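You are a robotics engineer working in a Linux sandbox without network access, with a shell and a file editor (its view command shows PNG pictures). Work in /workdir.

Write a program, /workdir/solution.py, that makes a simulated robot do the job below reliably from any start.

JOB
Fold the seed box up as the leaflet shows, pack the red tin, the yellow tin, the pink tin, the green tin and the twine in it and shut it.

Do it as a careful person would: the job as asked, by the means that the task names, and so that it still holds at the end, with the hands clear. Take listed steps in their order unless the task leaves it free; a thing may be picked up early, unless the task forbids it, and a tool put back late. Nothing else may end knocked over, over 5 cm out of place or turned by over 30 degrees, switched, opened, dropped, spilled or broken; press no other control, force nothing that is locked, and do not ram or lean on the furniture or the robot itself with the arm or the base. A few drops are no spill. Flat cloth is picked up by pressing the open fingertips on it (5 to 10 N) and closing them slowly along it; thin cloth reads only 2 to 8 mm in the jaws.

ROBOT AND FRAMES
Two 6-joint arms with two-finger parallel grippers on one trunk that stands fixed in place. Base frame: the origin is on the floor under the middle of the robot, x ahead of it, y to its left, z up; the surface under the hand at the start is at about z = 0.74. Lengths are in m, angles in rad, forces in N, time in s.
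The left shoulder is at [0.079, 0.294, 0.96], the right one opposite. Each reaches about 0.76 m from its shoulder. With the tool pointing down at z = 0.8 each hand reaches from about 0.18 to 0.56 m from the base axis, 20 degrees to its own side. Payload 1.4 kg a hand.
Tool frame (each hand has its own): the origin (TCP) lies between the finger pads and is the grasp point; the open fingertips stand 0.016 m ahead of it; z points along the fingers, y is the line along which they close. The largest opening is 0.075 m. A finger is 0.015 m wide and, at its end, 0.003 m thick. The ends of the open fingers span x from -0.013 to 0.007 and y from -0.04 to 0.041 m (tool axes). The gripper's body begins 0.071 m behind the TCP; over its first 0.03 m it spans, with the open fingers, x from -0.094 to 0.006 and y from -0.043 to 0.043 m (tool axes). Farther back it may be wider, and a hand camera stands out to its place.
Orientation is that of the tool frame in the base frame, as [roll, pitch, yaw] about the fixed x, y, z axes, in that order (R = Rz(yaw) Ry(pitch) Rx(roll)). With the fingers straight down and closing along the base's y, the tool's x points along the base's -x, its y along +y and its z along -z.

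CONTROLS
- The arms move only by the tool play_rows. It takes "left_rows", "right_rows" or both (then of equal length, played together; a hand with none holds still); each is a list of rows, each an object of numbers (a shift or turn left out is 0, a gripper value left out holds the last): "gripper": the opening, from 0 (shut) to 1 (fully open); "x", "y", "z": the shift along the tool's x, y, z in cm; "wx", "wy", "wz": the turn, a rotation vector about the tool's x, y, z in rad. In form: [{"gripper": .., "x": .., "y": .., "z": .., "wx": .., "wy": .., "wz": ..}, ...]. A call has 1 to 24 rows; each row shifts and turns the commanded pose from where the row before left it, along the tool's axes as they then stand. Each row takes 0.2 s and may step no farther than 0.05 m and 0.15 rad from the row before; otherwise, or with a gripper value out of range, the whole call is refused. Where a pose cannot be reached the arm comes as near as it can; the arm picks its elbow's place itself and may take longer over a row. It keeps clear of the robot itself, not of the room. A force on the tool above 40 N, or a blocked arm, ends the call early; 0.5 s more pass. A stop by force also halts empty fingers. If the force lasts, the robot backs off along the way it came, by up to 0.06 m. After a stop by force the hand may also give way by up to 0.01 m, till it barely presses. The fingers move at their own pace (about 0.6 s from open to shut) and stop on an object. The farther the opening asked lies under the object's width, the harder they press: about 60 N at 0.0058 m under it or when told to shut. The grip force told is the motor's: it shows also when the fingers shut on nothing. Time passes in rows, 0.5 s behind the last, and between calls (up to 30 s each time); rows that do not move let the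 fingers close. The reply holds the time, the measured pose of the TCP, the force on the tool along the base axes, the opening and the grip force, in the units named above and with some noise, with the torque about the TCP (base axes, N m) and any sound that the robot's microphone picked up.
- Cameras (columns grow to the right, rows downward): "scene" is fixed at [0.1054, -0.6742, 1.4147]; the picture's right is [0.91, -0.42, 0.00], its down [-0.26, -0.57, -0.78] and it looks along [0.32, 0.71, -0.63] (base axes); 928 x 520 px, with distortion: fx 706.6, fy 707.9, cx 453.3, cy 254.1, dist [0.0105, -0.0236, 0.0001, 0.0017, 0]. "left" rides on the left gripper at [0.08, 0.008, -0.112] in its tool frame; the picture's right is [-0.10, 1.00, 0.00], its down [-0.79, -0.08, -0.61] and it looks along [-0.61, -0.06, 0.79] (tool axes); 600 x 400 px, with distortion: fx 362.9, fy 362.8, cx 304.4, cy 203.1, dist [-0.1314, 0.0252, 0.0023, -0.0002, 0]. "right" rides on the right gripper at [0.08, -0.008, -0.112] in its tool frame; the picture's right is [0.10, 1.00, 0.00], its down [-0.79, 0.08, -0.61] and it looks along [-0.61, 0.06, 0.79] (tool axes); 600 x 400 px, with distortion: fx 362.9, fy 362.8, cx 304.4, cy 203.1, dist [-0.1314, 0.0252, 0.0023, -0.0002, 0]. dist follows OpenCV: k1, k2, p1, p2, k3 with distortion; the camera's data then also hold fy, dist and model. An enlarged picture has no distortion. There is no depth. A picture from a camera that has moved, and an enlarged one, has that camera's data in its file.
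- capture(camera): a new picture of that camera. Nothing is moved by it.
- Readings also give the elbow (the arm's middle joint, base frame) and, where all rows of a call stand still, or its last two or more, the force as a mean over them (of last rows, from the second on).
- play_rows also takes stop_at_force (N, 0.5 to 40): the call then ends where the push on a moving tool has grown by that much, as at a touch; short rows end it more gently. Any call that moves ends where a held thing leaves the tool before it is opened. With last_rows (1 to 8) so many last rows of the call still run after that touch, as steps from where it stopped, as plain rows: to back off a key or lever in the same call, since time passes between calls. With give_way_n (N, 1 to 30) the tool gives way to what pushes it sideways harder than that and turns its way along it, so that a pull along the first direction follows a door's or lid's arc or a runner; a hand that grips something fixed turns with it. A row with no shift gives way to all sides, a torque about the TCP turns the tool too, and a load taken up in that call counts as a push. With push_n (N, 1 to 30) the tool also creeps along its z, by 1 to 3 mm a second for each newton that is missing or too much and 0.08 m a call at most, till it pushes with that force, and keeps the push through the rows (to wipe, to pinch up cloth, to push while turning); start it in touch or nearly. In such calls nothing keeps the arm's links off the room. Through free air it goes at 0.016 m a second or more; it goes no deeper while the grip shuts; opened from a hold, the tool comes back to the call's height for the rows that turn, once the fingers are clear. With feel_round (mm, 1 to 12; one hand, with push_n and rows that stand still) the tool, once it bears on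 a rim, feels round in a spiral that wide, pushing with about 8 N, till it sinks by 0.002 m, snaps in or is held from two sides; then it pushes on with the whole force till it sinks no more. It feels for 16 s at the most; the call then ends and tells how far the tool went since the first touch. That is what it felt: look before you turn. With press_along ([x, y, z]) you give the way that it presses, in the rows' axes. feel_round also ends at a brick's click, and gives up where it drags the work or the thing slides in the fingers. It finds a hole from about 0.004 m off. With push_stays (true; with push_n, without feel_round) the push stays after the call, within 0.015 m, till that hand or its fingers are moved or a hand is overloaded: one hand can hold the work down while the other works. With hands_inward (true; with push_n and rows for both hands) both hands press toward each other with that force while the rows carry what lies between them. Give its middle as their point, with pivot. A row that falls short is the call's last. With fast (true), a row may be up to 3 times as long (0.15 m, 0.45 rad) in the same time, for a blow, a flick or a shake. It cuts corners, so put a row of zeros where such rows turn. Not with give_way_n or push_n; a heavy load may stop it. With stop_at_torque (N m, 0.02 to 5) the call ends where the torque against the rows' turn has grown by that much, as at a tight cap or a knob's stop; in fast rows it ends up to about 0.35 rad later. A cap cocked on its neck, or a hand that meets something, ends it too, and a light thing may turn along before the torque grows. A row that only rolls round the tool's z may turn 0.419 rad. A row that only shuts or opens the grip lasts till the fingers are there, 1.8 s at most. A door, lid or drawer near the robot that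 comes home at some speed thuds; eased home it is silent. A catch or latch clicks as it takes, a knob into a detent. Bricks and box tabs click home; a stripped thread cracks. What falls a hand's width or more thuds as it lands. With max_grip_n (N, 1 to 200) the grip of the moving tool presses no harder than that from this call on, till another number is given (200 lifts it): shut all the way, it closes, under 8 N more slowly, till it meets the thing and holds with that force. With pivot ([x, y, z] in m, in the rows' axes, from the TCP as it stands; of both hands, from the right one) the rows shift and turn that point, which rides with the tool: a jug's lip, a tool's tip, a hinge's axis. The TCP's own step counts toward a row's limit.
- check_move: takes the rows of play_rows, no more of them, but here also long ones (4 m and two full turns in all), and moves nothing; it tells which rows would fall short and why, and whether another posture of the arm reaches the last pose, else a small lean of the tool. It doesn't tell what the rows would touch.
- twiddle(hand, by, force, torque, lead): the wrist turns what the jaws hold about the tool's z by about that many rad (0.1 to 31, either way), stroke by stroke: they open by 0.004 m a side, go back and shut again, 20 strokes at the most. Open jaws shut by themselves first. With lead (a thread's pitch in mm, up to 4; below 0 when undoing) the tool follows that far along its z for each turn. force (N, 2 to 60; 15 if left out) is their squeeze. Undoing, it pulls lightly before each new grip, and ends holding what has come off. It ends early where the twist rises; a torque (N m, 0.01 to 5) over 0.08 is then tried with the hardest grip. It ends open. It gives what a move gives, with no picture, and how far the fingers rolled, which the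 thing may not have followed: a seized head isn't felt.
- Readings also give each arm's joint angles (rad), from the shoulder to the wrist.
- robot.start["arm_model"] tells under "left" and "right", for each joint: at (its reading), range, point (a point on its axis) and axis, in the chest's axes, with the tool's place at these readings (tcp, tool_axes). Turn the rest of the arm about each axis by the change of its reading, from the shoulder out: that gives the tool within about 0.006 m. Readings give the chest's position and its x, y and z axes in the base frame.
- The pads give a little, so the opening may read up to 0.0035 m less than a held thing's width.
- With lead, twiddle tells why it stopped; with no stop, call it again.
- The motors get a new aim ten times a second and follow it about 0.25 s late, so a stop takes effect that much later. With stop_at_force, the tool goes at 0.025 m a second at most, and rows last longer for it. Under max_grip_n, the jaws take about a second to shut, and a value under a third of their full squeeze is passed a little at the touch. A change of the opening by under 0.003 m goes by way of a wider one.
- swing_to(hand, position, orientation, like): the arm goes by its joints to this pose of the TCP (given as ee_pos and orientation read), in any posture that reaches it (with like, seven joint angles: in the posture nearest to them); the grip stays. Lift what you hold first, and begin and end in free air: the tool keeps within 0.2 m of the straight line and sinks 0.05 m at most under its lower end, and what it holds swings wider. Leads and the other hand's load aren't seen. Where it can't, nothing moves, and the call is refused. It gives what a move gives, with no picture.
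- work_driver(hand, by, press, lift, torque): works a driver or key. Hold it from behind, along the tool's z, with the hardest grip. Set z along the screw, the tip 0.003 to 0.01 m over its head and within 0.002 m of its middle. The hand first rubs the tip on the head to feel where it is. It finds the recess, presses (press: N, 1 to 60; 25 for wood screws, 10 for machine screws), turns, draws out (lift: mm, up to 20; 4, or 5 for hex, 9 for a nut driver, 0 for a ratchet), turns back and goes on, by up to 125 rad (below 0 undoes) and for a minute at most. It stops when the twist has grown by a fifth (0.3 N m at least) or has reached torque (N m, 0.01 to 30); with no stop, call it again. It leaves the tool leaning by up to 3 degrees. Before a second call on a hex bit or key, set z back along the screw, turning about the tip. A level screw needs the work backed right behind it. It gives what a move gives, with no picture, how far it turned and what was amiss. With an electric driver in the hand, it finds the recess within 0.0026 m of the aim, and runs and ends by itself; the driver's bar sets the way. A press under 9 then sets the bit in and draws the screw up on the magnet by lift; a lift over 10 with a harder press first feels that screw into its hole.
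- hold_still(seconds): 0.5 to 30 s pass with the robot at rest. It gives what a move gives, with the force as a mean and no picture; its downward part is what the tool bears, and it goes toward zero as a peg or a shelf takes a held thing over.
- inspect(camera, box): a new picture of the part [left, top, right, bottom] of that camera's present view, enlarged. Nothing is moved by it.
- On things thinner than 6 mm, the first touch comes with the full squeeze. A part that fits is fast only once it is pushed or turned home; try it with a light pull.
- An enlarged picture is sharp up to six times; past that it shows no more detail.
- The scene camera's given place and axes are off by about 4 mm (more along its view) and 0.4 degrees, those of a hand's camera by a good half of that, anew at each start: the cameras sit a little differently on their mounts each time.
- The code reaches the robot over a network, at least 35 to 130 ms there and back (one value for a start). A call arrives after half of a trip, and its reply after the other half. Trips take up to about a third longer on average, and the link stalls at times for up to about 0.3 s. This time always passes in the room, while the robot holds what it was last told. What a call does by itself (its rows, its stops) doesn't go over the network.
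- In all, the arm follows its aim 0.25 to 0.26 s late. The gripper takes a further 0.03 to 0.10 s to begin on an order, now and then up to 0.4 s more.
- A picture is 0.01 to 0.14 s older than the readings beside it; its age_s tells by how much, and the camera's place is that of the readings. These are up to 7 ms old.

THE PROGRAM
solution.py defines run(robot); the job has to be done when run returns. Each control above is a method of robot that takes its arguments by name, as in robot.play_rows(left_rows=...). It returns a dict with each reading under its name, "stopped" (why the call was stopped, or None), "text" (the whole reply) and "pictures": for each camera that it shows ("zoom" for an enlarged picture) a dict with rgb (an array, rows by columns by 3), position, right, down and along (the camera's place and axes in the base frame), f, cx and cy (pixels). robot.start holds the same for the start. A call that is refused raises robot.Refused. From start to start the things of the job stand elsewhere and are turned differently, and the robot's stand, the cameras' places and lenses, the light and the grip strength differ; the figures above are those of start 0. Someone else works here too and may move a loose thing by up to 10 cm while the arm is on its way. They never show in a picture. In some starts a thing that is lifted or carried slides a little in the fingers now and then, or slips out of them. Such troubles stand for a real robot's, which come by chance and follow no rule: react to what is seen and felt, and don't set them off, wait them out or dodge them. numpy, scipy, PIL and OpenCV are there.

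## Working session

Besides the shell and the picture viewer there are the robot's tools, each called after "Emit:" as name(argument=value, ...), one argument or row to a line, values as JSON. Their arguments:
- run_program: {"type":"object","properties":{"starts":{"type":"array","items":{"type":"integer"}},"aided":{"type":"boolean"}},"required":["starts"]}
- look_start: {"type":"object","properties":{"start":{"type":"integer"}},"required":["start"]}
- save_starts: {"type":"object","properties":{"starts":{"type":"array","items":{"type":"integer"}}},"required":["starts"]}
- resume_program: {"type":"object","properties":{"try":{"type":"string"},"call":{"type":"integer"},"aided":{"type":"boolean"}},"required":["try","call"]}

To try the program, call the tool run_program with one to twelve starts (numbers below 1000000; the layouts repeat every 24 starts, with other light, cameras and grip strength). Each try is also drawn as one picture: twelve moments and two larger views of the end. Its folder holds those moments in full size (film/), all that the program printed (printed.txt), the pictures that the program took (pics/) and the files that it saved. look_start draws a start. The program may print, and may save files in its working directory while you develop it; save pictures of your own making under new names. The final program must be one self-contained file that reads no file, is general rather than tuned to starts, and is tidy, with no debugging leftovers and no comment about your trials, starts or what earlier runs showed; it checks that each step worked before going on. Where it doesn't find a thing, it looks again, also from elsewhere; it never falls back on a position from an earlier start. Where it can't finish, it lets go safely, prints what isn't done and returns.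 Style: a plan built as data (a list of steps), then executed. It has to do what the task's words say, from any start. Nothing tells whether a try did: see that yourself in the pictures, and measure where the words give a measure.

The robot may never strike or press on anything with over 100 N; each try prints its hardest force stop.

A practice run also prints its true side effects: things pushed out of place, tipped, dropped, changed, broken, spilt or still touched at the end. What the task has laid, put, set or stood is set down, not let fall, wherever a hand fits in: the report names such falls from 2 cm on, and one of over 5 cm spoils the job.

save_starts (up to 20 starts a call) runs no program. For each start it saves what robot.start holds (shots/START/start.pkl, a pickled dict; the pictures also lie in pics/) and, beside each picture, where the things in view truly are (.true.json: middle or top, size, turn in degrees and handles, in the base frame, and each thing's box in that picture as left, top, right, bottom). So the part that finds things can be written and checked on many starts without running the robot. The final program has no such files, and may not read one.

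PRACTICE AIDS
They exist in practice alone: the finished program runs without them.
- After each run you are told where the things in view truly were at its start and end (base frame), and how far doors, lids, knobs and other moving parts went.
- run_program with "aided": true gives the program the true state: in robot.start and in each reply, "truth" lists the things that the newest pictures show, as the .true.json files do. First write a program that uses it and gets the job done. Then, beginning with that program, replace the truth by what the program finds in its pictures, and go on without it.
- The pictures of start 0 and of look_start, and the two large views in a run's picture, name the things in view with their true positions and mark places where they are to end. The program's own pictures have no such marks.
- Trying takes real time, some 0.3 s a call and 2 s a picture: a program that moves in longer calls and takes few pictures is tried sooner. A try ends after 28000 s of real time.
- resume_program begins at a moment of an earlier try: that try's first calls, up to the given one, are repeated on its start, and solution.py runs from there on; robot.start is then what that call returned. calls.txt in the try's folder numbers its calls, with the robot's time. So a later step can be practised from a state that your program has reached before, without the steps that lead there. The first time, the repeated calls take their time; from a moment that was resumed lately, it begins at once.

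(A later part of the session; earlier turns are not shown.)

```bash
cd /workdir; sed -n 1,290p dev/job.py
```

```text
def cos_sin(degrees):
    return np.cos(np.radians(degrees)), np.sin(np.radians(degrees))


def key_in(F, R, place, point=(0, 0, 16), push=(0, 0, 0), grip=None, **how):
    """The key that puts a point of the tool (mm) at a place (mm) of the frame F; R and push are in that frame too."""
    point = np.array(point) / 1000
    T = F @ pose(R, np.array(place) / 1000 - R @ point)
    return Key(T, None if grip is None else grip / 1000, F[:3, :3] @ push, point, **how)


def on_wall(F, s, flip, pitch, u, v, **how):
    """The key for fingers that straddle a raised side or ear from above, at these flat coordinates."""
    R = np.c_[[0, -s * flip, 0], [0, 0, flip], [-s, 0, 0]] @ ry(np.radians(pitch))
    return key_in(F, R, (s * u, v, 0), **how)


# What swings up with a crease: each panel, its length (mm) and its share in the bending.
STRIPS = {'front': (('front', 51.2, 1.0), ('top', 6.4, 0.45), ('inner', 49.8, 0.42)), 
          'back': (('back', 51.2, 1.0), ('lid', 143.2, 0.75), ('flap', 43.5, 0.2)),
          **{f'{end} {part}': ((f'{end} {part}', length, 1.0),) for end in ('far', 'near') for part, length in (('side', 51.5), ('wing', 42))}}
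STRIPS['flap'] = (('flap', 43.5, 1.0),)


class Crease:
    """Keys for a hand that closes across a flat crease: x runs outward over the panel, z up (mm, degrees, N)."""

    def __init__(self, world, name, along, hand, flip, pitch):
        _, point, axis, _ = PANELS[name]
        self.local = pose(np.c_[np.cross(UP, axis), -axis, UP], point + np.abs(axis) * along / 1000)
        self.name, self.along, self.hand, self.flip, self.pitch, self.overlap = name, along, hand, flip, pitch, 12
        self.panels, lengths, shares = zip(*STRIPS[name])
        self.lengths, self.shares, self.length = np.array(lengths), np.array(shares), sum(lengths)
        self.follow(world)

    def follow(self, world):
        self.frame = world.box @ self.local
        self.rest = np.array([world.fold[panel] for panel in self.panels])

    def finger(self, side, x, z, opening, lean, push, **how):
        R = ry(-np.radians(lean)) @ attitude(-90 * self.flip, self.pitch)
        point = (0.5 + np.clip(self.pitch, -5.5, 5.5), side * self.flip * opening / 2, 16)
        return key_in(self.frame, R, (x, 0, z), point, (push[0], 0, push[1]), **how)

    def outer(self, x, z, opening=75, lean=0, push=(0, 0), **how):
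        return self.finger(1, x, z, opening, lean, push, **how)

    def middle(self, x, z, opening=75, lean=0, push=(0, 0), **how):
        return self.finger(0, x, z, opening, lean, push, **how)

    def inner(self, x, z, opening=75, lean=0, push=(0, 0), **how):
        return self.finger(-1, x, z, opening, lean, push, **how)

    def bent(self, angle):
        change = (angle - self.rest[0]) * self.shares
        return self.rest + np.r_[change[0], np.minimum(change[1:], 10)]

    def touch(self, angles, overlap=0.0):
        """Where a fingertip is that reaches this far past the edge; and the last panel's direction."""
        directions = np.array([cos_sin(a) for a in np.cumsum(angles)])
        c, s = directions[-1]
        return self.lengths @ directions + [1.5 * s, -1.5 * c] - overlap * (directions[-1] if c < 0 else np.array([0, 1])), c, s

    def arc(self, angle, force, **how):
        """The outer pad presses square on the panel with this force; where it has little hold, it leans with the panel."""
        angles = self.bent(angle)
        (place, c, s), slope = self.touch(angles, self.overlap), angles.sum()
        lean = np.interp(slope, (self.rest.sum(), 35, 70), (-4, 10 if self.overlap < 6 else 0, 0)) if self.rest.sum() < 30 else 0
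        along = np.interp(slope, (20, 60), (4.5, 0)) * (force > 0) + 0.2 * force
        opening = np.interp(slope, (40, 70), (75, 35)) if len(angles) > 1 else 75
        return self.outer(*place, opening, lean, force * np.array([-s, c]) - along * np.array([c, s]), grip=opening, **how)

    def approach(self):
        (x, z), _, _ = self.touch(self.rest)
        return [self.outer(x + 12, z + 45), self.outer(x + 9, max(z - 14, -1.5), lean=-4)]

    def held(self, angle, slope, force=0, **how):
        """The jaws hold the last panel at this slope, with the others at their angle and pushed outward."""
        place = self.lengths[:-1].sum() * np.array(cos_sin(angle)) + (self.lengths[-1] - 18) * np.array(cos_sin(slope))
        return self.middle(*place, 3, slope - 90, force * np.array(cos_sin(angle - 90)), **how)

    def palm(self, force, height=0, sway=0, **how):
        """The hand, pitched along the rolled wall between its fingers, bears on that wall's top with its heel."""
        R = attitude(-90 * self.flip, -27)
        key = key_in(self.frame, R, np.array([-3.2, 0, 17]) - height * R[:, 2], push=(sway, 0, -force), **how)
        key.point = np.array([-0.094, 0, -0.071])
        return key

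    def roll(self, slope, force, **how):
        """The inner fingertip bears down on the inner wall; past level, the outer pad backs the front wall."""
        top = np.interp(slope, (150, 200, 230, 270), (6, 12, 30, 90))
        place = self.touch((90, top, slope - 90 - top), 11)[0] + [np.interp(slope, (170, 200, 215, 245), (0, 9, 8, 0)), 0]
        lean = np.interp(slope, (200, 260), (-20, 0))
        opening = min(65, (1.5 - place[0]) / cos_sin(lean)[0] + np.interp(slope, (165, 235, 250), (25, 12, 0)))
        return self.inner(*place, opening, lean, (np.interp(slope, (150, 180, 230, 270), (-2, 0, 0, -4)), -force), grip=opening, **how)

    def felt(self, arm):
        """The panel's angle by the place of the outer fingertip, and the force with which that presses square on it."""
        tip = 1000 * apply(inverse(self.frame) @ arm.T, arm.point)[::2]
        angle = min(np.arange(0.0, 180), key=lambda a: np.linalg.norm((self.touch(self.bent(a), self.overlap)[0] - tip) * [1, 0.5]))
        _, c, s = self.touch(self.bent(angle))
        return angle, self.frame[:3, :3].T @ arm.needed() @ [-s, 0, c]


class Hold:
    """Shut fingers that pin a flat panel to the table."""

    def __init__(self, hand, spot, R):
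        self.hand, self.spot, self.R = hand, spot, R
        self.corner = min(((x, y, 16) for x in (-5, 6) for y in (-2, 2)), key=lambda c: R[2] @ c)

    def key(self, box, height, force=0, **how):
        back = -self.R[:, 2] * height * 0.5 * [1, 1, 0]
        return key_in(box, self.R, np.array([*self.spot[:2], 1.5 + sum(self.spot[2:]) + height]) + back, self.corner, (0, -0.3 * force * (len(self.spot) > 2), -force), grip=0, **how)


LEANS = [rz(np.radians(bearing)) @ ry(np.radians(lean)) @ attitude(spin) for lean in (35, 20, 48) for bearing in range(0, 360, 30) for spin in range(0, 360, 90)]


class Job:
    def __init__(self, robot):
        self.robot, self.hands, self.world = robot, Hands(robot), World()
        self.router = Router(self.hands, self.world)
        self.eyes = Eyes(robot, self.hands, self.world, self.router)
        self.hold = None

    def move(self, hand, *keys, **options):
        self.hands.move({hand: list(keys)}, **options)
        if DEV: rep(self, hand)

    def sweep(self, hand, keys):
        """How much room (m) a hand has along its keys, from its joints' ends and from the room; and what it sweeps."""
        arm, shapes, room = self.hands[hand], [], 1.0
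        for key in keys:
            q, reach = arm.joints(key.T)
            if reach < 0.03:
                return -1.0, None
            shapes.append(balls(arm, q, OPEN if key.grip is None else key.grip))
            room = min(room, reach / 10, self.world.gap_to_room(shapes[-1]) + 0.005)
        return room, tuple(np.concatenate(part) for part in zip(*shapes))

    def holds(self, hand, spots, states, leans):
        """The ways in which a hand can pin the box, with the room that each leaves, its cost and its shape."""
        arm, box, found = self.hands[hand], self.world.box, []
        frames = [self.world.frames(**state) for state in states]
        for (*spot, cost), (rank, R) in product(spots, enumerate(leans)):
            hold = Hold(hand, spot, R)
            q, reach = arm.joints(hold.key(box, 0).T)
            if reach > 0.05 and arm.joints(hold.key(box, 70).T)[1] > 0.03:
                shape = balls(arm, q, 0.0)
                room = min(reach / 10, self.world.gap_to_room(shape) + 0.005)
                if room > 0.008:
                    high = shape[0][:, 2] - shape[1] > TABLE + 0.022 + sum(spot[2:]) / 1000
                    room = min([room] + [self.world.gap_to_box((shape[0][high], shape[1][high]), f) + 0.005 for f in frames])
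                    found.append((room, cost + 0.002 * rank / len(leans) + 0.015 * (1 - arm.share(q, 20 * UP, TIP)), hold, shape))
        return [f for f in found if f[0] > 0.008]

    def arrange(self, options, spots, states, leans=LEANS):
        """Of the options (cost, hand, keys, stance) the stance with most room, and the other hand's hold to go with it."""
        ranked = []
        for cost, hand, keys, stance in options:
            room, swept = self.sweep(hand, keys)
            if room > 0.003:
                ranked.append((min(room, 0.02) - cost, room, cost, hand, swept, stance))
        best, holds = (-1.0, None, None), {}
        for score, room, cost, hand, swept, stance in sorted(ranked, key=lambda r: -r[0]):
            if score <= best[0]:
                break
            if not spots:
                return stance, None
            if hand not in holds:
                holds[hand] = self.holds(other_hand(hand), spots, states, leans)
            for hold_room, hold_cost, hold, shape in sorted(holds[hand], key=lambda h: h[1]):
                least = min(room, hold_room, 0.02)
                if least - cost - hold_cost > best[0]:
                    least = min(least, gap_between_arms(shape, swept))
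                    if least > 0.002 and least - cost - hold_cost > best[0]:
                        best = (least - cost - hold_cost, stance, hold)
        if best[1] is None:
            raise Trouble('the hands cannot get at the box where it lies')
        if DEV: print('arrange', round(best[0], 4), best[1] if isinstance(best[1], tuple) else {k: v for k, v in vars(best[1]).items() if np.ndim(v) == 0}, best[2].spot, best[2].R[:, 2].round(2) * 10)
        return best[1:]

    def open_to(self, hand, opening):
        arm = self.hands[hand]
        if abs(arm.width - opening / 1000) > 0.004:
            self.hands.move({hand: [Key(arm.goal, opening / 1000, rest=3)]}, max_grip_n=200)

    def descend(self, hand, key, *before):
        """Comes down to a key, slowly at the end and with the joints' friction worked off just above it."""
        def above(height, speed):
            return Key(pose(key.T[:3, :3], key.T[:3, 3] + height * UP), key.grip, point=key.point, speed=speed)
        self.hands.move({hand: [*before, above(0.02, 0.12), above(0.006, 0.04)]})
        self.hands.settle([hand])
        self.move(hand, above(0, 0.015))

    def pin(self, hold, force):
        box, hand = self.world.box, hold.hand
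        self.hands.move({hand: [hold.key(box, 20, speed=0.1), hold.key(box, 6, speed=0.04)]}, max_grip_n=200)
        self.hands.settle([hand], within=0.002, tries=2)
        self.move(hand, hold.key(box, 0, speed=0.015), hold.key(box, 0, 3, rest=1), hold.key(box, 0, force / 2), hold.key(box, 0, force, rest=1))
        self.hold = hold, box

    def unpin(self):
        if self.hold:
            hold, box = self.hold
            self.hands.move({hold.hand: [hold.key(box, 0, 8), hold.key(box, 0, rest=1), hold.key(box, 70, speed=0.08)]})
            self.hold = None

    def lift_edge(self, crease, strength):
        """Pinches the panel's edge, with the inner finger on the card before the crease, and rolls the hand inward."""
        hand, arm, length, press = crease.hand, self.hands[crease.hand], crease.length, strength * np.array([-5, -13])
        self.engage(crease)
        self.move(hand, crease.middle(length - 37.5, 0, 75, -1.5, press, rest=2))
        self.move(hand, crease.middle(length - 36, 0, 72, -1.5, press, grip=0, rest=3), max_grip_n=7 * strength)
        opening = arm.width * 1000
        pressed = crease.middle(length - opening / 2, 0, opening, -1.5, press, rest=2)
        self.move(hand, pressed, max_grip_n=14 * strength)
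        opening = arm.width * 1000 + 2
        x = length - opening
        self.move(hand, Key(pressed.T, (opening - 6) / 1000, pressed.push, pressed.point), crease.inner(x, 1.5, opening, 3, press, speed=0.1),
                  crease.inner(x, 1.5, opening, 22, press * [0.5, 0.85], speed=0.1, rest=1), crease.inner(x, 1.5, opening, 8, press * [0, 0.4], speed=0.1))
        self.move(hand, crease.inner(x, 1.5, 75, 4, (0, -2), grip=75, rest=2), crease.outer(length + 12, 45, speed=0.1), max_grip_n=200)

    def engage(self, crease, depth=10):
        """Brings the outer pad against the panel's edge, with the fingertip on the table where that edge is low."""
        (x, z), _, _ = crease.touch(crease.rest)
        height, press = (-1.5, -3) if z < depth + 2 else (z - depth, 0)
        crease.overlap = z - height
        self.descend(crease.hand, crease.outer(x + 9, height, lean=-6, grip=75), crease.outer(x + 12, z + 30))
        self.move(crease.hand, crease.outer(x + 9, height, lean=-6, push=(0, press)), crease.outer(x, height, lean=-6, push=(-2, press), speed=0.03),
                  crease.outer(x, height, lean=-6, push=(1.3 * press - 2, press), rest=int(press < 0)))

    def bend(self, crease, peak, strength):
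        """Pushes a panel over toward the peak angle, step by step, with as much force as it turns out to need."""
        hand, angle, force, pace = crease.hand, crease.rest[0], 1.5 * strength, 19 if len(crease.rest) == 1 else 14
        self.engage(crease)
        if angle < 20:
            self.move(hand, *[crease.arc(angle + a, f * strength, speed=0.045) for a, f in ((0.5, 0.5), (4, 1.5), (12, 3.5), (24, 5))])
            angle, force = angle + 22, 5 * strength
        for _ in range(18):
            if angle > peak - 3:
                break
            self.move(hand, crease.arc(min(angle + pace, peak + 6), force, speed=0.06))
            before, (angle, force) = angle, crease.felt(self.hands[hand])
            force = np.clip(force, 0, 9.5 * strength)
            if angle < before + 2 and (angle > 120 or force > 9 * strength):
                break
        self.wait(8 if angle > 100 else 2)
        back = max(angle - 65, 0.35 * angle)
        x, z = crease.touch(crease.bent(back))[0]
        self.move(hand, *[crease.arc(a, 0, speed=0.08) for a in np.linspace(angle, back, 5)[1:]], crease.outer(x + 10, z + 35, grip=75, speed=0.1))

    def creases(self, name, alongs, pitches=(0, 15, -15, 30, -30), flips=(1, -1)):
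        return [(abs(along - alongs[0]) * 4e-5 + abs(pitch) * 3e-4, Crease(self.world, name, along, hand, flip, pitch))
                for along, hand, flip, pitch in product(alongs, HANDS, flips, pitches)]

    def get_at(self, creases, keys, spots, states, force=20):
        """Chooses among the ways to work at a crease, brings that hand to its first key, and pins the box with the other."""
        self.unpin()
        crease, hold = self.arrange([(cost, c.hand, keys(c), c) for cost, c in creases], spots, states)
        self.open_to(hold.hand, 0)
        self.open_to(crease.hand, 75)
        self.router.go(**{hold.hand: hold.key(self.world.box, 70).T, crease.hand: keys(crease)[0].T})
        self.look(crease.hand)
        self.pin(hold, force)
        return crease

    def raise_panel(self, name, alongs, spots, strength, peak, enough):
        crease = self.get_at(self.creases(name, alongs), lambda c: c.approach() + [c.arc(a, 0) for a in (45, 90, peak + 5)] + [c.inner(-18, 1.5, lean=22)],
                             spots, [{name: 90}])
        for _ in range(8):
            crease.follow(self.world)
            if crease.rest[0] > enough:
                break
            if crease.rest[0] < 2.5:
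                self.lift_edge(crease, strength)
            else:
                self.bend(crease, 45 if crease.rest[0] < 7 else peak, strength)
            self.look(crease.hand)
        else:
            raise Trouble(f'the {name} does not stay up')
        self.unpin()

    def wait(self, seconds):
        self.hands.take(self.robot.hold_still(seconds=seconds))

    def withdraw(self):
        """Lets go of the card and lifts both hands clear of it."""
        self.hold = None
```

```bash
cd /workdir; sed -n 290,570p dev/job.py
```

```text
        self.hold = None
        for hand, arm in self.hands.arm.items():
            if arm.tip[2] < TABLE + 0.1:
                grip = min(arm.width + 0.02, OPEN) if arm.width > 0.0015 else None
                self.hands.move({hand: [Key(arm.T, grip, push=arm.push / 2), Key(arm.T, rest=2)]}, max_grip_n=200)
                inward = (SHOULDER[hand] - arm.tip) * [1, 1, 0]
                for share in (0, 0.05, 0.1):
                    T = pose(arm.T[:3, :3], arm.T[:3, 3] + (TABLE + 0.1 - arm.tip[2]) * UP + share * inward)
                    if arm.joints(T)[1] > 0:
                        self.hands.move({hand: [Key(T, speed=0.08)]})
                        break

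    def survey(self):
        self.eyes.survey()

    def drag(self, goal):
        """Slides the box to another place by its raised far side."""
        start = self.world.box

        def key(box, stance, height=0, **how):
            _, flip, pitch, lean = stance
            return on_wall(panel_frames(box, {'far side': np.radians(lean)})['far side'], 1, flip, pitch, 126 + height, 0, **how)
        options = []
        for stance in product(HANDS, (1, -1), (0, 15, -15, 30, -30), (self.world.fold['far side'], 90)):
            keys = [key(box, stance, height, grip=40) for box in (start, goal) for height in (0, 55)]
            options.append((abs(stance[2]) * 2e-4 + stance[3] * 1e-4, stance[0], keys, stance))
        stance, _ = self.arrange(options, [], [])
        hand = stance[0]
        self.open_to(hand, 40)
        self.router.go(**{hand: key(start, stance, 55).T, other_hand(hand): None})
        self.move(hand, key(start, stance, 25, speed=0.1), key(start, stance, speed=0.06))
        self.hands.settle([hand], within=0.002, tries=2)
        self.move(hand, key(start, stance, grip=0, rest=5), max_grip_n=30)
        self.move(hand, key(goal, stance, speed=0.07))
        self.hands.settle([hand], within=0.002, tries=2)
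        self.world.box = goal
        self.move(hand, key(goal, stance, grip=40, rest=2), key(goal, stance, 55, speed=0.1), max_grip_n=200)
        self.look(hand)

    def side(self, name):
        sign = 1 if name == 'far side' else -1
        spots = [(sign * u, v, abs(u - 30) * 2e-5 + abs(v) * 5e-5) for u in (-20, 10, 40) for v in (-50, -30, 30, 50)]
        self.raise_panel(name, (0, 25, -25), spots, 1.0, 135, 70)

    def ear(self, name):
        """Grips an ear from above and twists it in, well past square."""
        side = PANELS[name][0]
        s, t = (1 if 'far' in name else -1), (1 if 'front' in name else -1)

        def key(stance, angle, height=0, **how):
            _, flip, pitch, lean = stance
            return on_wall(self.world.frames(**{name: angle, side: lean})[name], s, flip, pitch, 130 + height, t * 118, **how)
        options = []
        for stance in product(HANDS, (1, -1), (0, 15, -15, 30, -30), (82, 90)):
            keys = [key(stance, a, grip=10) for a in (60, 100, 152)] + [key(stance, a, h, grip=60) for a in (20, 90) for h in (0, 50)]
            options.append((abs(stance[2]) * 2e-4 + (stance[3] - 82) * 2e-4, stance[0], keys, stance))
        spots = [(u, v, (350 - np.hypot(u - 96 * s, v - 73 * t)) * 1e-5) for u in (-60, 0, 60) for v in (-250, -180, 160)]
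        stance, hold = self.arrange(options, spots, [{}])
        hand, start = stance[0], max(self.world.fold[name], 20)
        self.open_to(hold.hand, 0)
        self.open_to(hand, 60)
        self.router.go(**{hold.hand: hold.key(self.world.box, 70).T, hand: key(stance, start, 50).T})
        self.look(hand)
        self.pin(hold, 12)
        self.move(hand, key(stance, start, 30, speed=0.1), key(stance, start, speed=0.06))
        self.hands.settle([hand], within=0.003, tries=1)
        self.move(hand, key(stance, start, grip=0, rest=5), max_grip_n=15)
        self.move(hand, *[key(stance, a, speed=0.3) for a in np.linspace(start, 152, 9)[1:]])
        self.wait(6)
        if DEV: rep(self, hand)
        self.move(hand, *[key(stance, a, speed=0.3) for a in np.linspace(152, 90, 5)[1:]])
        self.move(hand, key(stance, 90, grip=30, rest=2), key(stance, 90, 50, speed=0.1), max_grip_n=200)
        self.look(hand)
        self.unpin()

    def front(self):
        """Raises the front wall, and breaks the inner wall's crease with that wall in the jaws."""
        spots = [(u, v, abs(u) * 2e-5 + abs(v + 20) * 4e-5) for u in (-30, 0, 30) for v in (-50, -35, -20)]
        crease = self.get_at(self.creases('front', (0, 15, -15)), lambda c: c.approach() + [c.arc(20, 0), c.arc(45, 0), c.held(0, 90), c.held(98, 118)],
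                             spots, [{'front': 90}])
        hand = crease.hand
        for _ in range(7):
            crease.follow(self.world)
            if crease.rest[2] > 20 and crease.rest[0] > 35:
                break
            if crease.rest[0] < 12:
                self.bend(crease, 45, 0.45)
            else:
                self.engage(crease, 18)
                self.move(hand, *[crease.arc(a, f, speed=0.06) for a, f in zip(np.linspace(crease.rest[0], 46, 4)[1:], (0.7, 1.4, 2))])
                (x, z), _, _ = crease.touch(crease.bent(46), 18)
                slope = crease.bent(46).sum() + 2
                self.move(hand, crease.outer(x, z, 20, slope - 88, (-2, 1), grip=20), crease.held(46, slope, -2, grip=0, rest=4), max_grip_n=50)
                self.move(hand, *[crease.held(*k, speed=0.06) for k in ((40, slope, 3), (30, 68, 4.5), (15, 70, 5), (0, 75, 6), (0, 90, 7))])
                self.move(hand, *[crease.held(*k, speed=0.08) for k in ((15, 80, 2), (38, 85, -1), (60, 97, -3), (80, 108, -4), (98, 118, -5))])
                self.wait(2)
                self.move(hand, crease.held(80, 108, -2, speed=0.08), crease.held(58, 95, speed=0.08))
                self.move(hand, crease.held(58, 95, grip=65, rest=2), crease.middle(45, 125, 65, -10, speed=0.1), max_grip_n=200)
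            self.look(hand)
        else:
            raise Trouble('the front wall does not rise')
        self.unpin()

    def roll(self):
        """Rolls the inner wall over the ears, pinches it to the front wall and presses it down till its tabs click."""
        def behind(c, share, **how):
            angles = c.rest + share * ((90, 6, 56) - c.rest)
            place = c.touch(angles, 12)[0] + [3 - 2 * share, 0]
            return c.inner(*place, 65, -20, 4.5 * share * np.array(cos_sin(angles.sum() + 90)), grip=65, **how)

        def approach(c):
            x, z = c.touch(c.rest)[0]
            return [c.inner(x + 20, z + 25, 65, -20, grip=65), c.inner(x + 12, z - 12, 65, -20, speed=0.1)]
        creases = [c for flip in (1, -1) for c in self.creases('front', (-55 * flip, -40 * flip), (0,), (flip,))]
        spots = [(u, v, abs(u) * 2e-5 + abs(v + 20) * 4e-5) for u in (-30, 0, 30) for v in (-50, -35, -20)]
        crease = self.get_at(creases, lambda c: approach(c) + [c.roll(s, 0) for s in (150, 200, 270)] + [c.palm(0), c.palm(0, 60)], spots, [{'front': 90}], 10)
        crease.follow(self.world)
        hand, arm = crease.hand, self.hands[crease.hand]
        self.move(hand, *approach(crease))
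        self.hands.settle([hand], within=0.003, tries=1)
        self.move(hand, *[behind(crease, share, speed=0.06) for share in np.linspace(0, 1, 5)])
        slope, force = 152, 7
        for _ in range(16):
            self.move(hand, crease.roll(slope + 18, force, speed=0.05, rest=1), max_grip_n=50)
            x, z = 1000 * apply(inverse(crease.frame) @ arm.T, arm.point)[::2]
            slope, force = np.degrees(np.arctan2(z - 57, x + 3)) % 360, np.clip(-arm.needed()[2] + 1, 7, 19)
            if slope > 213:
                break
        else:
            raise Trouble('the inner wall does not go over the ears')
        keys = [crease.roll(s, 14, speed=0.1, rest=rest) for s, rest in ((245, 0), (258, 0), (270, 10))]
        for key in keys:
            key.grip = 0
        self.move(hand, *keys)
        self.hands.heard = ''
        opening = 1000 * arm.width + 2.5
        self.move(hand, crease.middle(1.5 - opening / 2, 17, opening, push=(0, -4), rest=1))
        self.move(hand, crease.middle(1.5 - opening / 2, 17, opening, push=(0, -4), grip=opening, rest=3))
        self.move(hand, crease.palm(4, speed=0.05, rest=1), crease.palm(10, rest=1), crease.palm(18, rest=1), crease.palm(26, rest=4))
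        for squeeze in (35, 11, 8, 6, 0) * 6:
            if 'click' in self.hands.heard:
                break
            if squeeze:
                self.move(hand, crease.palm(27, grip=0, rest=7), max_grip_n=squeeze)
            else:
                self.move(hand, *[crease.palm(27, sway=sway, grip=14, rest=2) for sway in (4, -4, 4, -4, 0)])
        else:
            raise Trouble('the tabs do not click into their slots')
        self.move(hand, crease.palm(26, grip=18, rest=4), max_grip_n=12)
        self.move(hand, crease.palm(3, grip=45, rest=2), crease.palm(0, 60, speed=0.1), max_grip_n=200)
        self.look(hand)
        self.unpin()

    def wing(self, name):
        sign = 1 if 'far' in name else -1
        spots = [(sign * u, v, abs(u - 30) * 2e-5 + abs(v + 215) * 5e-5) for u in (-20, 10, 40) for v in (-255, -240, -185, -165, -145)]
        self.raise_panel(name, (-215, -200, -230), spots, 1.0, 168, 80)

    def flap(self):
        """Lifts the lid by its flap, takes the flap in the jaws and lays the lid down again under it."""
        spots = [(u, v, abs(u) * 2e-5 + abs(v + 50) * 4e-5) for u in (-30, 0, 30) for v in (-50, -20, 10)]
        crease = self.get_at(self.creases('back', (0, 25, -25)), lambda c: c.approach() + [c.arc(20, 0), c.arc(50, 0), c.held(57, 65), c.held(9, 95), c.held(9, 122)],
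                             spots, [{'back': 60}])
        hand = crease.hand
        for _ in range(6):
            crease.follow(self.world)
            if crease.rest[2] > 50:
                break
            if crease.touch(crease.rest)[0][1] < 22:
                self.bend(crease, 24, 0.25)
            else:
                self.engage(crease, 18)
                self.move(hand, *[crease.arc(a, f, speed=0.09) for a, f in zip(np.linspace(crease.rest[0], 50, 5)[1:], (0.3, 0.5, 0.7, 0.8))])
                (x, z), _, _ = crease.touch(crease.bent(50), 18)
                angle, slope = 50 + 0.74 * crease.bent(50)[1], crease.bent(50).sum()
                self.move(hand, crease.outer(x, z, 20, slope - 90, (-1, 0.5), grip=20), crease.held(angle, slope, -1, grip=0, rest=4), max_grip_n=50)
                self.move(hand, *[crease.held(*k, speed=0.1) for k in ((50, 70, 0.5), (38, 75, 1), (26, 80, 1.5), (16, 88, 1.5), (10, 100, 2), (9, 122, 2))])
                self.wait(3)
                self.move(hand, *[crease.held(*k, speed=0.1) for k in ((14, 110, 1), (22, 92, 0))])
                key = crease.held(22, 92, grip=50, rest=2)
                self.move(hand, key, Key(pose(key.T[:3, :3], key.T[:3, 3] + 0.06 * UP), speed=0.1), max_grip_n=200)
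            self.look(hand)
        else:
            raise Trouble('the flap does not stay up')
        self.unpin()

    def shut(self):
        """One hand pushes the lid over and backs the box; the other straddles the lid's front edge and leads the flap in."""
        def behind(c, back, lid, reach, opening=0, lean=35, force=(0, 0), off=2, **how):
            place = 51.2 * np.array(cos_sin(back)) + reach * np.array(cos_sin(back + lid)) + (1.5 + off) * np.array(cos_sin(back + lid - 90))
            return c.inner(*place, opening, -lean, force, grip=opening, **how)

        def over(c):
            back, lid = c.rest[:2]
            return [behind(c, back, lid, reach, 0, 30, off=off) for reach, off in ((200, 0), (175, 22), (130, 18))]

        def pin(c, height, force=0, **how):
            return c.middle(-3 + 0.5 * height, 54 + height, 0, -42, (-0.3 * force, -force), grip=0, **how)

        def on_flap(c, slope, flap, lean, force=0, down=0, farther=0, height=0, **how):
            (a, b), (d, e) = cos_sin(slope), cos_sin(slope - flap)
            place = np.array([-153.2 - farther, 51.2 + height]) + 143.2 * np.array([a, b]) + 27 * np.array([d, e]) + 1.5 * np.array([-e, d])
            return c.outer(*place, 38, -lean, (-force, -down), grip=38, **how)

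        def on_lid(c, slope, force=0, opening=70, lean=8, height=0, **how):
            place = np.array([-153.2, 52.7 + height]) + 110 * np.array(cos_sin(slope))
            return c.inner(*place, opening, -lean, (0, -force), grip=opening, **how)
        self.unpin()
        rear, _ = self.arrange([(cost, c.hand, over(c) + [behind(c, 52, 40, 130), behind(c, 80, 25, 30, 56, 45), behind(c, 90, 70, 35, 50, 50)], c)
                                for cost, c in self.creases('back', (0, 25, -25)) if c.hand == 'right'], [], [])
        fore, _ = self.arrange([(cost, c.hand, [pin(c, 0), pin(c, 70), on_flap(c, 40, 60, 12, height=30), on_flap(c, 14, 105, 30), on_lid(c, 0)], c)
                                for cost, c in self.creases('front', (0, 25, -25)) if c.hand == 'left'], [], [])
        for hand in HANDS:
            self.open_to(hand, 0)
        self.router.go(left=pin(fore, 70).T, right=over(rear)[0].T)
        self.look('right')
        for crease in (rear, fore):
            crease.follow(self.world)
        self.move('left', pin(fore, 20, speed=0.1), pin(fore, 6, speed=0.04))
        self.hands.settle(['left'], within=0.002, tries=2)
        self.move('left', pin(fore, -1, speed=0.015), pin(fore, -1, 3, rest=1), pin(fore, -1, 6), pin(fore, -1, 12, rest=1))
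        back, lid = rear.rest[:2]
        self.move('right', *over(rear), *[behind(rear, back + s * (56 - back), lid + s * (34 - lid), 130, speed=0.08) for s in np.linspace(0, 1, 5)])
        for k in ((62, 32, 100, 0, 35, (-1, 0)), (68, 28, 70, 30, 40, (-1.5, 0)), (76, 24, 45, 56, 45, (-2, 0)), (86, 22, 32, 56, 50, (-3, -0.5)),
                  (90, 32, 32, 56, 50, (-3.5, -2)), (90, 44, 35, 56, 50, (-3, -3)), (90, 56, 38, 56, 50, (-2, -5.5)), (90, 56, 40, 56, 50, (-1, -5.5))):
            self.move('right', behind(rear, *k, speed=0.06, rest=1))
        self.move('left', pin(fore, -1, 5), pin(fore, 0, rest=1), pin(fore, 20, speed=0.08), fore.middle(70, 110, 0, -35), on_flap(fore, 38, 62, 12, height=45))
        self.look('left')
        for crease in (rear, fore):
            crease.follow(self.world)
        slope, flap = 180 - self.world.fold['lid'] - self.world.fold['back'], self.world.fold['flap']
        rest = flap
        x, z = 1000 * apply(inverse(rear.frame) @ self.hands['right'].T, self.hands['right'].point)[::2]
        opening = np.clip((1.5 - x) / cos_sin(50)[0], 30, 70)

        def backing(force, down, drop=0, **how):
            return rear.outer(1.5, z - opening * cos_sin(50)[1] - drop, opening, -50, (-force, -down), grip=opening, **how)
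        self.move('right', backing(1, 5, rest=2))
        self.move('left', on_flap(fore, slope, flap, 12, height=10, speed=0.06))
        self.hands.settle(['left'], within=0.002, tries=2)
        snap(self, 0.16)
        self.move('left', on_flap(fore, slope, flap, 12, speed=0.04), on_flap(fore, 30, flap + 8, 15, 0.5, 1.5, speed=0.04))
        force, down, shift = 1.0, 2.0, 0.0

        def lead(steps, farther=0):
            nonlocal force, down, shift
            for step in steps:
                self.hands.move({'left': [on_flap(fore, *step, force, down, shift + farther, speed=0.03, rest=1)], 'right': [backing(force, 3, 3)]})
                force = np.clip(np.mean([-c.frame[:3, 0] @ self.hands[c.hand].needed() for c in (fore, rear)]) + 0.4, 1, 8)
                down = np.clip(0.3 - self.hands['left'].needed()[2], 1, down + 1.5)
                shift = np.clip(1000 * rear.frame[:3, 0] @ (self.hands['right'].tip - apply(self.hands['right'].goal, TIP)), -4, 4)
                rep(self, 'left'); rep(self, 'right')
            return 1000 * (self.hands['left'].tip - apply(self.hands['left'].goal, TIP))[2]
        lead([(27, 82, 19), (25, 95, 24)])
        for farther in (0, 3, 6, 9):
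            lead([(23, 105, 28), (22, 108, 30)], farther)
            light = down
            if lead([(18, 109, 30), (14, 106, 30), (14, 106, 30)], farther) < 3.5:
                break
            down = light
        else:
            raise Trouble('the flap does not go in')
        lead([(12, 101, 27)], farther / 2)
        snap(self, 0.16)
        self.hands.move({'left': [on_lid(fore, 11, down, 38, 12, speed=0.08), on_lid(fore, 11, down, 44, -5, speed=0.08), on_lid(fore, 9, down, 70, -5, rest=2)], 'right': [backing(1, 2, 6)]})
        rep(self, 'left'); rep(self, 'right')
        for slope, force in ((4, 5), (0, 7), (0, 10)):
            self.move('left', on_lid(fore, slope, force, speed=0.04, rest=2))
        snap(self, 0.16)
        self.wait(4)
        self.hands.move({'left': [on_lid(fore, 0, 3), on_lid(fore, 0, rest=1), on_lid(fore, 0, height=70, speed=0.06)],
                         'right': [backing(0, 0, 6, rest=1), rear.outer(15, z - opening * cos_sin(50)[1] + 10, opening, -50), rear.outer(35, 110, opening, -50)]})
        for _ in range(3):
            self.wait(8)
            self.look('right')
        snap(self, 0.16)
```

```bash
cd /workdir; cat dev/flat.py dev/eyes.py
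```

```text
from scipy import ndimage as ndi
from scipy.optimize import least_squares


def make_marks():
    """Points on the flat blank's dark lines (creases, slits, slots) and on its outline, with their normals."""
    lines = [((-30, 76.6), (30, 76.6)), ((-84, -271), (84, -271))] + [((-90, v), (90, v)) for v in (-127.8, -76.6, 127.8, 134.2)]
    half = [((96.5, -70), (96.5, 70)), ((92.5, -138), (92.5, -262)), ((103, 73.3), (143, 73.3)), ((103, -73.3), (143, -73.3)),
            ((98.5, 80), (98.5, 125)), ((98.5, -80), (98.5, -125)), ((38, 70.2), (70, 70.2))]
    spans = [(np.array(a) / 1000, np.array(b) / 1000, False) for a, b in lines + half + [mirrored(line) for line in half]]
    outlines = [(1000 * panel[3]).astype(np.float32) for panel in PANELS.values()]
    for *_, outline in PANELS.values():
        for a, b in zip(outline, np.roll(outline, -1, 0)):
            beside = 1000 * (a + b) / 2 + 5 * unit(b - a)[::-1] * [1, -1]
            if np.linalg.norm(b - a) > 0.012 and all(cv2.pointPolygonTest(o, tuple(beside), False) < 0 for o in outlines):
                spans.append((a, b, True))
    marks = []
    for a, b, rim in spans:
        n, d = max(1, int(np.linalg.norm(b - a) / 0.008)), unit(b - a)
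        marks += [[*(a + t * (b - a)), CARD / 2, d[1], -d[0], 0, rim] for t in (np.arange(n) + 0.5) / n]
    marks = np.array(marks)
    return marks[:, :3], marks[:, 3:6], marks[:, 6] > 0


MARKS, MARK_NORMALS, ON_RIM = make_marks()


def tones(rgb):
    """Log brightness, log warmth, and whether a pixel may be card or table."""
    log = np.log(rgb.astype(np.float32) + 4)
    light, warmth = log.mean(2), log[..., 0] - log[..., 2]
    bright = light > np.percentile(light, 60) - 0.3
    wooden = (warmth > 0.5 * np.median(warmth[bright])) & (light > np.median(light[bright]) - 0.9)
    wooden = cv2.morphologyEx(wooden.astype(np.uint8), cv2.MORPH_CLOSE, np.ones((7, 7)))
    return np.dstack([light, warmth, cv2.erode(wooden, np.ones((5, 5)))]).astype(np.float32)


def sample(view, image, points):
    pixels = view.project(points).astype(np.float32).reshape(len(points), -1, 2)
    found = cv2.remap(image, pixels[..., 0], pixels[..., 1], cv2.INTER_LINEAR)
    return found.reshape(points.shape[:-1] + image.shape[2:])


def search_blank(view):
    """The place of the flat blank that fits the picture best, from anywhere on the table."""
    cell, corner = 0.002, np.array([-0.25, -0.65])
    x, y = np.meshgrid(corner[0] + cell * np.arange(600), corner[1] + cell * np.arange(750), indexing='ij')
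    light, warmth, wooden = np.moveaxis(sample(view, tones(view.rgb), np.dstack([x, y, 0 * x + TABLE + CARD])), 2, 0)
    wooden = ndi.minimum_filter(wooden, 5) > 0.99
    xx, xy, yy = (ndi.gaussian_filter(light, 1.0, order=o) / 0.015 for o in ((2, 0), (1, 1), (0, 2)))
    gx, gy = (ndi.gaussian_filter(warmth, 1.0, order=o) / 0.03 for o in ((1, 0), (0, 1)))
    square = np.abs(MARK_NORMALS).max(1) > 0.99
    kinds, kind_of = np.unique(np.c_[np.where(ON_RIM[:, None], MARK_NORMALS, np.abs(MARK_NORMALS)), ON_RIM][square].round(),
                               axis=0, return_inverse=True)
    best = (-np.inf, None)
    for yaw in np.radians(np.arange(-60, 61, 2.5)):
        maps = []
        for *normal, rim in kinds:
            a, b, _ = rz(yaw) @ normal
            response = -(a * gx + b * gy) if rim else a * a * xx + 2 * a * b * xy + b * b * yy
            maps.append(cv2.blur(cv2.dilate(np.tanh(response).astype(np.float32), np.ones((4, 4))) - 0.3, (3, 3)) * wooden)
        cells = np.round(MARKS[square] @ rz(yaw).T / cell).astype(int)
        score = sum(maps[k][200 + i:420 + i, 200 + j:550 + j] for k, (i, j, _) in zip(kind_of.ravel(), cells))
        if score.max() > best[0]:
            where = corner + cell * (np.array(np.unravel_index(score.argmax(), score.shape)) + 200)
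            best = (score.max(), box_frame(*where, yaw))
    return best[1]


def mark_responses(view, image, box, span):
    """How much the picture looks like each mark, at offsets across the mark."""
    step, pad = 0.0005, 12
    offsets = step * np.arange(-int(span / step) - pad, int(span / step) + pad + 1)
    along = np.cross(UP, MARK_NORMALS)[:, None, None] * np.linspace(-0.004, 0.004, 9)[:, None]
    strips = sample(view, image, apply(box, MARKS[:, None, None] + offsets[:, None, None] * MARK_NORMALS[:, None, None] + along))
    seen = ndi.minimum_filter1d(strips[..., 2].min(2), 13, axis=1) > 0.99
    ridge = ndi.gaussian_filter1d(strips[..., 0].mean(2), 3, axis=1, order=2) * 750
    edge = -ndi.gaussian_filter1d(strips[..., 1].mean(2), 2, axis=1, order=1) * 80
    return offsets[pad:-pad], (np.tanh(np.where(ON_RIM[:, None], edge, ridge)) * seen)[:, pad:-pad], seen[:, len(offsets) // 2]


def nearest_peaks(offsets, response, reach):
    """For each row the offset and height of the best peak near zero."""
    inner, before, after = response[:, 1:-1], response[:, :-2], response[:, 2:]
    peaks = np.where((inner >= before) & (inner >= after), inner, 0) * np.exp(-0.5 * (offsets[1:-1] / reach) ** 2)
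    at = np.arange(len(response)), peaks.argmax(1)
    a, b, c = before[at], inner[at], after[at]
    shift = np.clip(0.5 * (a - c) / np.minimum(a - 2 * b + c, -1e-6), -1, 1)
    return offsets[1:-1][at[1]] + shift * (offsets[1] - offsets[0]), np.where(peaks[at] > 0.02, b, 0)


def nudged(T, x):
    return T @ pose(from_rotvec(x[3:]), x[:3])


def place_camera(view, box):
    """The camera's pose in the flat blank's frame and its covariance, or None where the picture does not fit."""
    image, view = tones(view.rgb), copy.copy(view)
    offsets, response, _ = mark_responses(view, image, box, 0.05)
    response = ndi.gaussian_filter1d(ndi.maximum_filter1d(response, 7, axis=1), 2, axis=1)
    pivot = apply(inverse(box), view.on_level([[300, 100]], MID)[0])
    shifts = np.arange(-0.03, 0.031, 0.002)
    trials = np.stack(np.meshgrid(shifts, shifts, np.radians(np.arange(-7, 7.1))), -1).reshape(-1, 3)
    across = trials[:, :2] @ MARK_NORMALS[:, :2].T + trials[:, 2:] * np.cross(MARKS - pivot, MARK_NORMALS)[:, 2]
    index = np.clip(np.round((across - offsets[0]) / 0.0005).astype(int), 0, len(offsets) - 1)
    du, dv, turn = trials[response[np.arange(len(MARKS)), index].sum(1).argmax()]
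    first = inverse(pose(rz(turn), pivot - rz(turn) @ pivot + [du, dv, 0])) @ inverse(box) @ view.T
    x, prior = np.zeros(6), np.diag([0.02 ** -2] * 3 + [0.1 ** -2] * 3)
    for reach in (0.006, 0.004, 0.003, 0.002, 0.002, 0.0015, 0.0015):
        view.T = box @ nudged(first, x)
        offsets, response, seen = mark_responses(view, image, box, 0.012)
        found, height = nearest_peaks(offsets, response, 1.5 * reach)
        used = height > 0.3
        if used.sum() < 30:
            return None
        rays = view.rays(view.project(apply(box, MARKS[used] + found[used, None] * MARK_NORMALS[used]))) @ view.T[:3, :3]

        def misses(x):
            T = nudged(first, x)
            d = rays @ T[:3, :3].T
            return np.sum((T[:3, 3] + d * ((CARD / 2 - T[2, 3]) / d[:, 2:]) - MARKS[used]) * MARK_NORMALS[used], 1)
        for _ in range(4):
            miss = misses(x)
            J = np.array([(misses(x + 1e-5 * d) - miss) / 1e-5 for d in np.eye(6)]).T
            weight = height[used] / (1 + (2 * miss / reach) ** 2) ** 2 / 0.001 ** 2
            information = J.T @ (J * weight[:, None]) + prior
            x = x - np.linalg.solve(information, J.T @ (weight * miss) + prior @ x)
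    fitting = np.sum(np.abs(miss) < 0.001)
    if fitting < max(40, 0.5 * seen.sum(), 0.62 * used.sum()):
        return None
    return nudged(first, x), np.linalg.inv(information)


def camera_pose(hand, q, side, lens_mount, error):
    return nudged(true_pose(hand, q, side, error) @ lens_mount, error[11:])


def calibrate(shots, boxes):
    """Fits both arms' errors and the blank's places to the camera poses found over the flat blank."""
    roots = [np.linalg.cholesky(np.linalg.inv(0.5 * shot['spread'] + np.diag([0.0005] * 3 + [0.003] * 3) ** 2)).T for shot in shots]

    def unpack(x):
        return dict(zip(HANDS, x[:34].reshape(2, 17) * ERROR_SPREAD)), [moved(B, d / 100) for B, d in zip(boxes, x[34:].reshape(-1, 3))]

    def misses(x):
        errors, places = unpack(x)
        parts = [x[:34], x[34:] * (GAUGE if DEV else 0.01)]
        for shot, root in zip(shots, roots):
            gap = inverse(camera_pose(*shot['posture'], errors[shot['posture'][0]])) @ places[shot['box']] @ shot['camera']
            parts.append(root @ np.r_[gap[:3, 3], rotvec(gap[:3, :3])])
        return np.concatenate(parts)
    x = least_squares(misses, np.zeros(34 + 3 * len(boxes)), loss='soft_l1', f_scale=2, max_nfev=8).x
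    if DEV: print('  calibrate', (np.linalg.norm(misses(x)[34 + 3 * len(boxes):].reshape(-1, 6), axis=1)).round(1))
    return unpack(x)
class Eyes:
    """Takes pictures with the hands' cameras and keeps the world up to date from them."""

    def __init__(self, robot, hands, world, router):
        self.robot, self.hands, self.world, self.router = robot, hands, world, router
        self.mounts = {h: inverse(read_pose(h, robot.start)) @ View(robot.start['pictures'][h]).T for h in HANDS}

    def picture(self, hand):
        reply = self.robot.capture(camera=hand)
        arm, view = self.hands[hand], View(reply['pictures'][hand])
        view.posture = hand, solve_joints(hand, view.T @ inverse(self.mounts[hand]))[0], arm.side.copy(), self.mounts[hand]
        view.T = camera_pose(*view.posture, arm.error)
        view.hidden = [balls(a, a.q, a.width) for a in self.hands.arm.values()]
        if DEV: keep(self, view, reply)
        return view

    def viewpoint(self, hand, target, R, distance):
        """The tool pose from which the camera has the target in the free, upper half of its picture."""
        lens = self.mounts[hand]
        return pose(R, target - R @ apply(lens, distance * unit([0, -0.25, 1])))

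    def usable(self, hand, T, room=0.03):
        arm = self.hands[hand]
        q, reach = arm.joints(T)
        if reach < 0.1:
            return False
        shape = balls(arm, q, OPEN)
        return min(self.world.gap_to_room(shape), self.world.gap_to_box(shape, self.world.frames())) > room

    def spread_viewpoints(self, hand, count):
        """Views of the blank in postures as unlike each other as the arm allows."""
        chance, found = np.random.default_rng(1), []
        for _ in range(600):
            target = apply(self.world.box, [chance.uniform(-0.06, 0.06), chance.uniform(-0.2, 0.1), 0])
            R = attitude(chance.uniform(-130, 130), chance.uniform(-25, 20), chance.uniform(-25, 25))
            T = self.viewpoint(hand, target, R, chance.uniform(0.22, 0.3))
            q, reach = self.hands[hand].joints(T)
            if reach > 0.2 and T[2, 3] > TABLE + 0.12 and self.usable(hand, T):
                found.append((q, T))
        chosen = found[:1]
        while len(chosen) < min(count, len(found)):
            chosen.append(max(found, key=lambda f: min(np.linalg.norm((f[0] - c[0]) * [2, 2, 2, 1.5, 1.5, 0.6]) for c in chosen)))
        return [T for _, T in sorted(chosen, key=lambda c: c[0][5])]

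    def find_blank(self):
        places = [('left', 0.28, 0.1, 0), ('right', 0.28, -0.05, 0), ('left', 0.3, 0.25, 0), ('left', 0.35, 0.1, -60), ('right', 0.35, 0, 60)]
        for hand, x, y, yaw in places:
            self.router.go(**{hand: at_tip(attitude(yaw, -12), [x, y, 0.97]), other_hand(hand): None})
            view = self.picture(hand)
            box = search_blank(view)
            if place_camera(view, box):
                return box
        raise Trouble('the flat box was not found')

    def overview(self, hand, x, y):
        """A pose from which a hand's camera looks at a place of the table from high above."""
        bearing = np.degrees(np.arctan2(y - SHOULDER[hand][1], x - SHOULDER[hand][0]))
        for distance, pitch in product((0.34, 0.3, 0.26), (-10, 0, 10, 20, 30, 45)):
            T = self.viewpoint(hand, np.array([x, y, TABLE]), attitude(bearing, pitch), distance)
            if T[2, 3] > TABLE + 0.14 and self.usable(hand, T):
                return T
        return None

    def survey(self):
        """Finds the flat blank, and learns from pictures of it how the arms differ from their readings."""
        self.world.box = box_frame(0.33, 0.1, 0)
        self.world.box = self.find_blank()
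        if DEV: self.world.box = true_box(self.robot.start)
        shots, views, boxes = [], [], [self.world.box]
        around = {'left': ((0.66, 0.05), (0.66, 0.28), (0.45, 0.45)), 'right': ((0.66, 0.0), (0.64, -0.2), (0.42, -0.3))}
        for hand in HANDS[::-1]:
            self.router.go(**{other_hand(hand): None})
            for T in self.spread_viewpoints(hand, 9) + [self.overview(hand, *place) for place in around[hand]]:
                if T is None:
                    if DEV: print('no overview')
                    continue
                self.router.go(**{hand: T})
                views.append(self.picture(hand))
                placed = place_camera(views[-1], boxes[-1])
                if placed:
                    shots.append(dict(posture=views[-1].posture, box=len(boxes) - 1, camera=placed[0], spread=placed[1]))
        errors, boxes = calibrate(shots, boxes)
        for hand in HANDS:
            self.hands[hand].error = errors[hand]
        self.world.box = boxes[-1]
        self.router.go(left=None, right=None)
        self.robot.capture(camera='scene')
        if DEV: print(len(shots), 'shots', {h: (1000 * e).round() for h, e in errors.items()})
```

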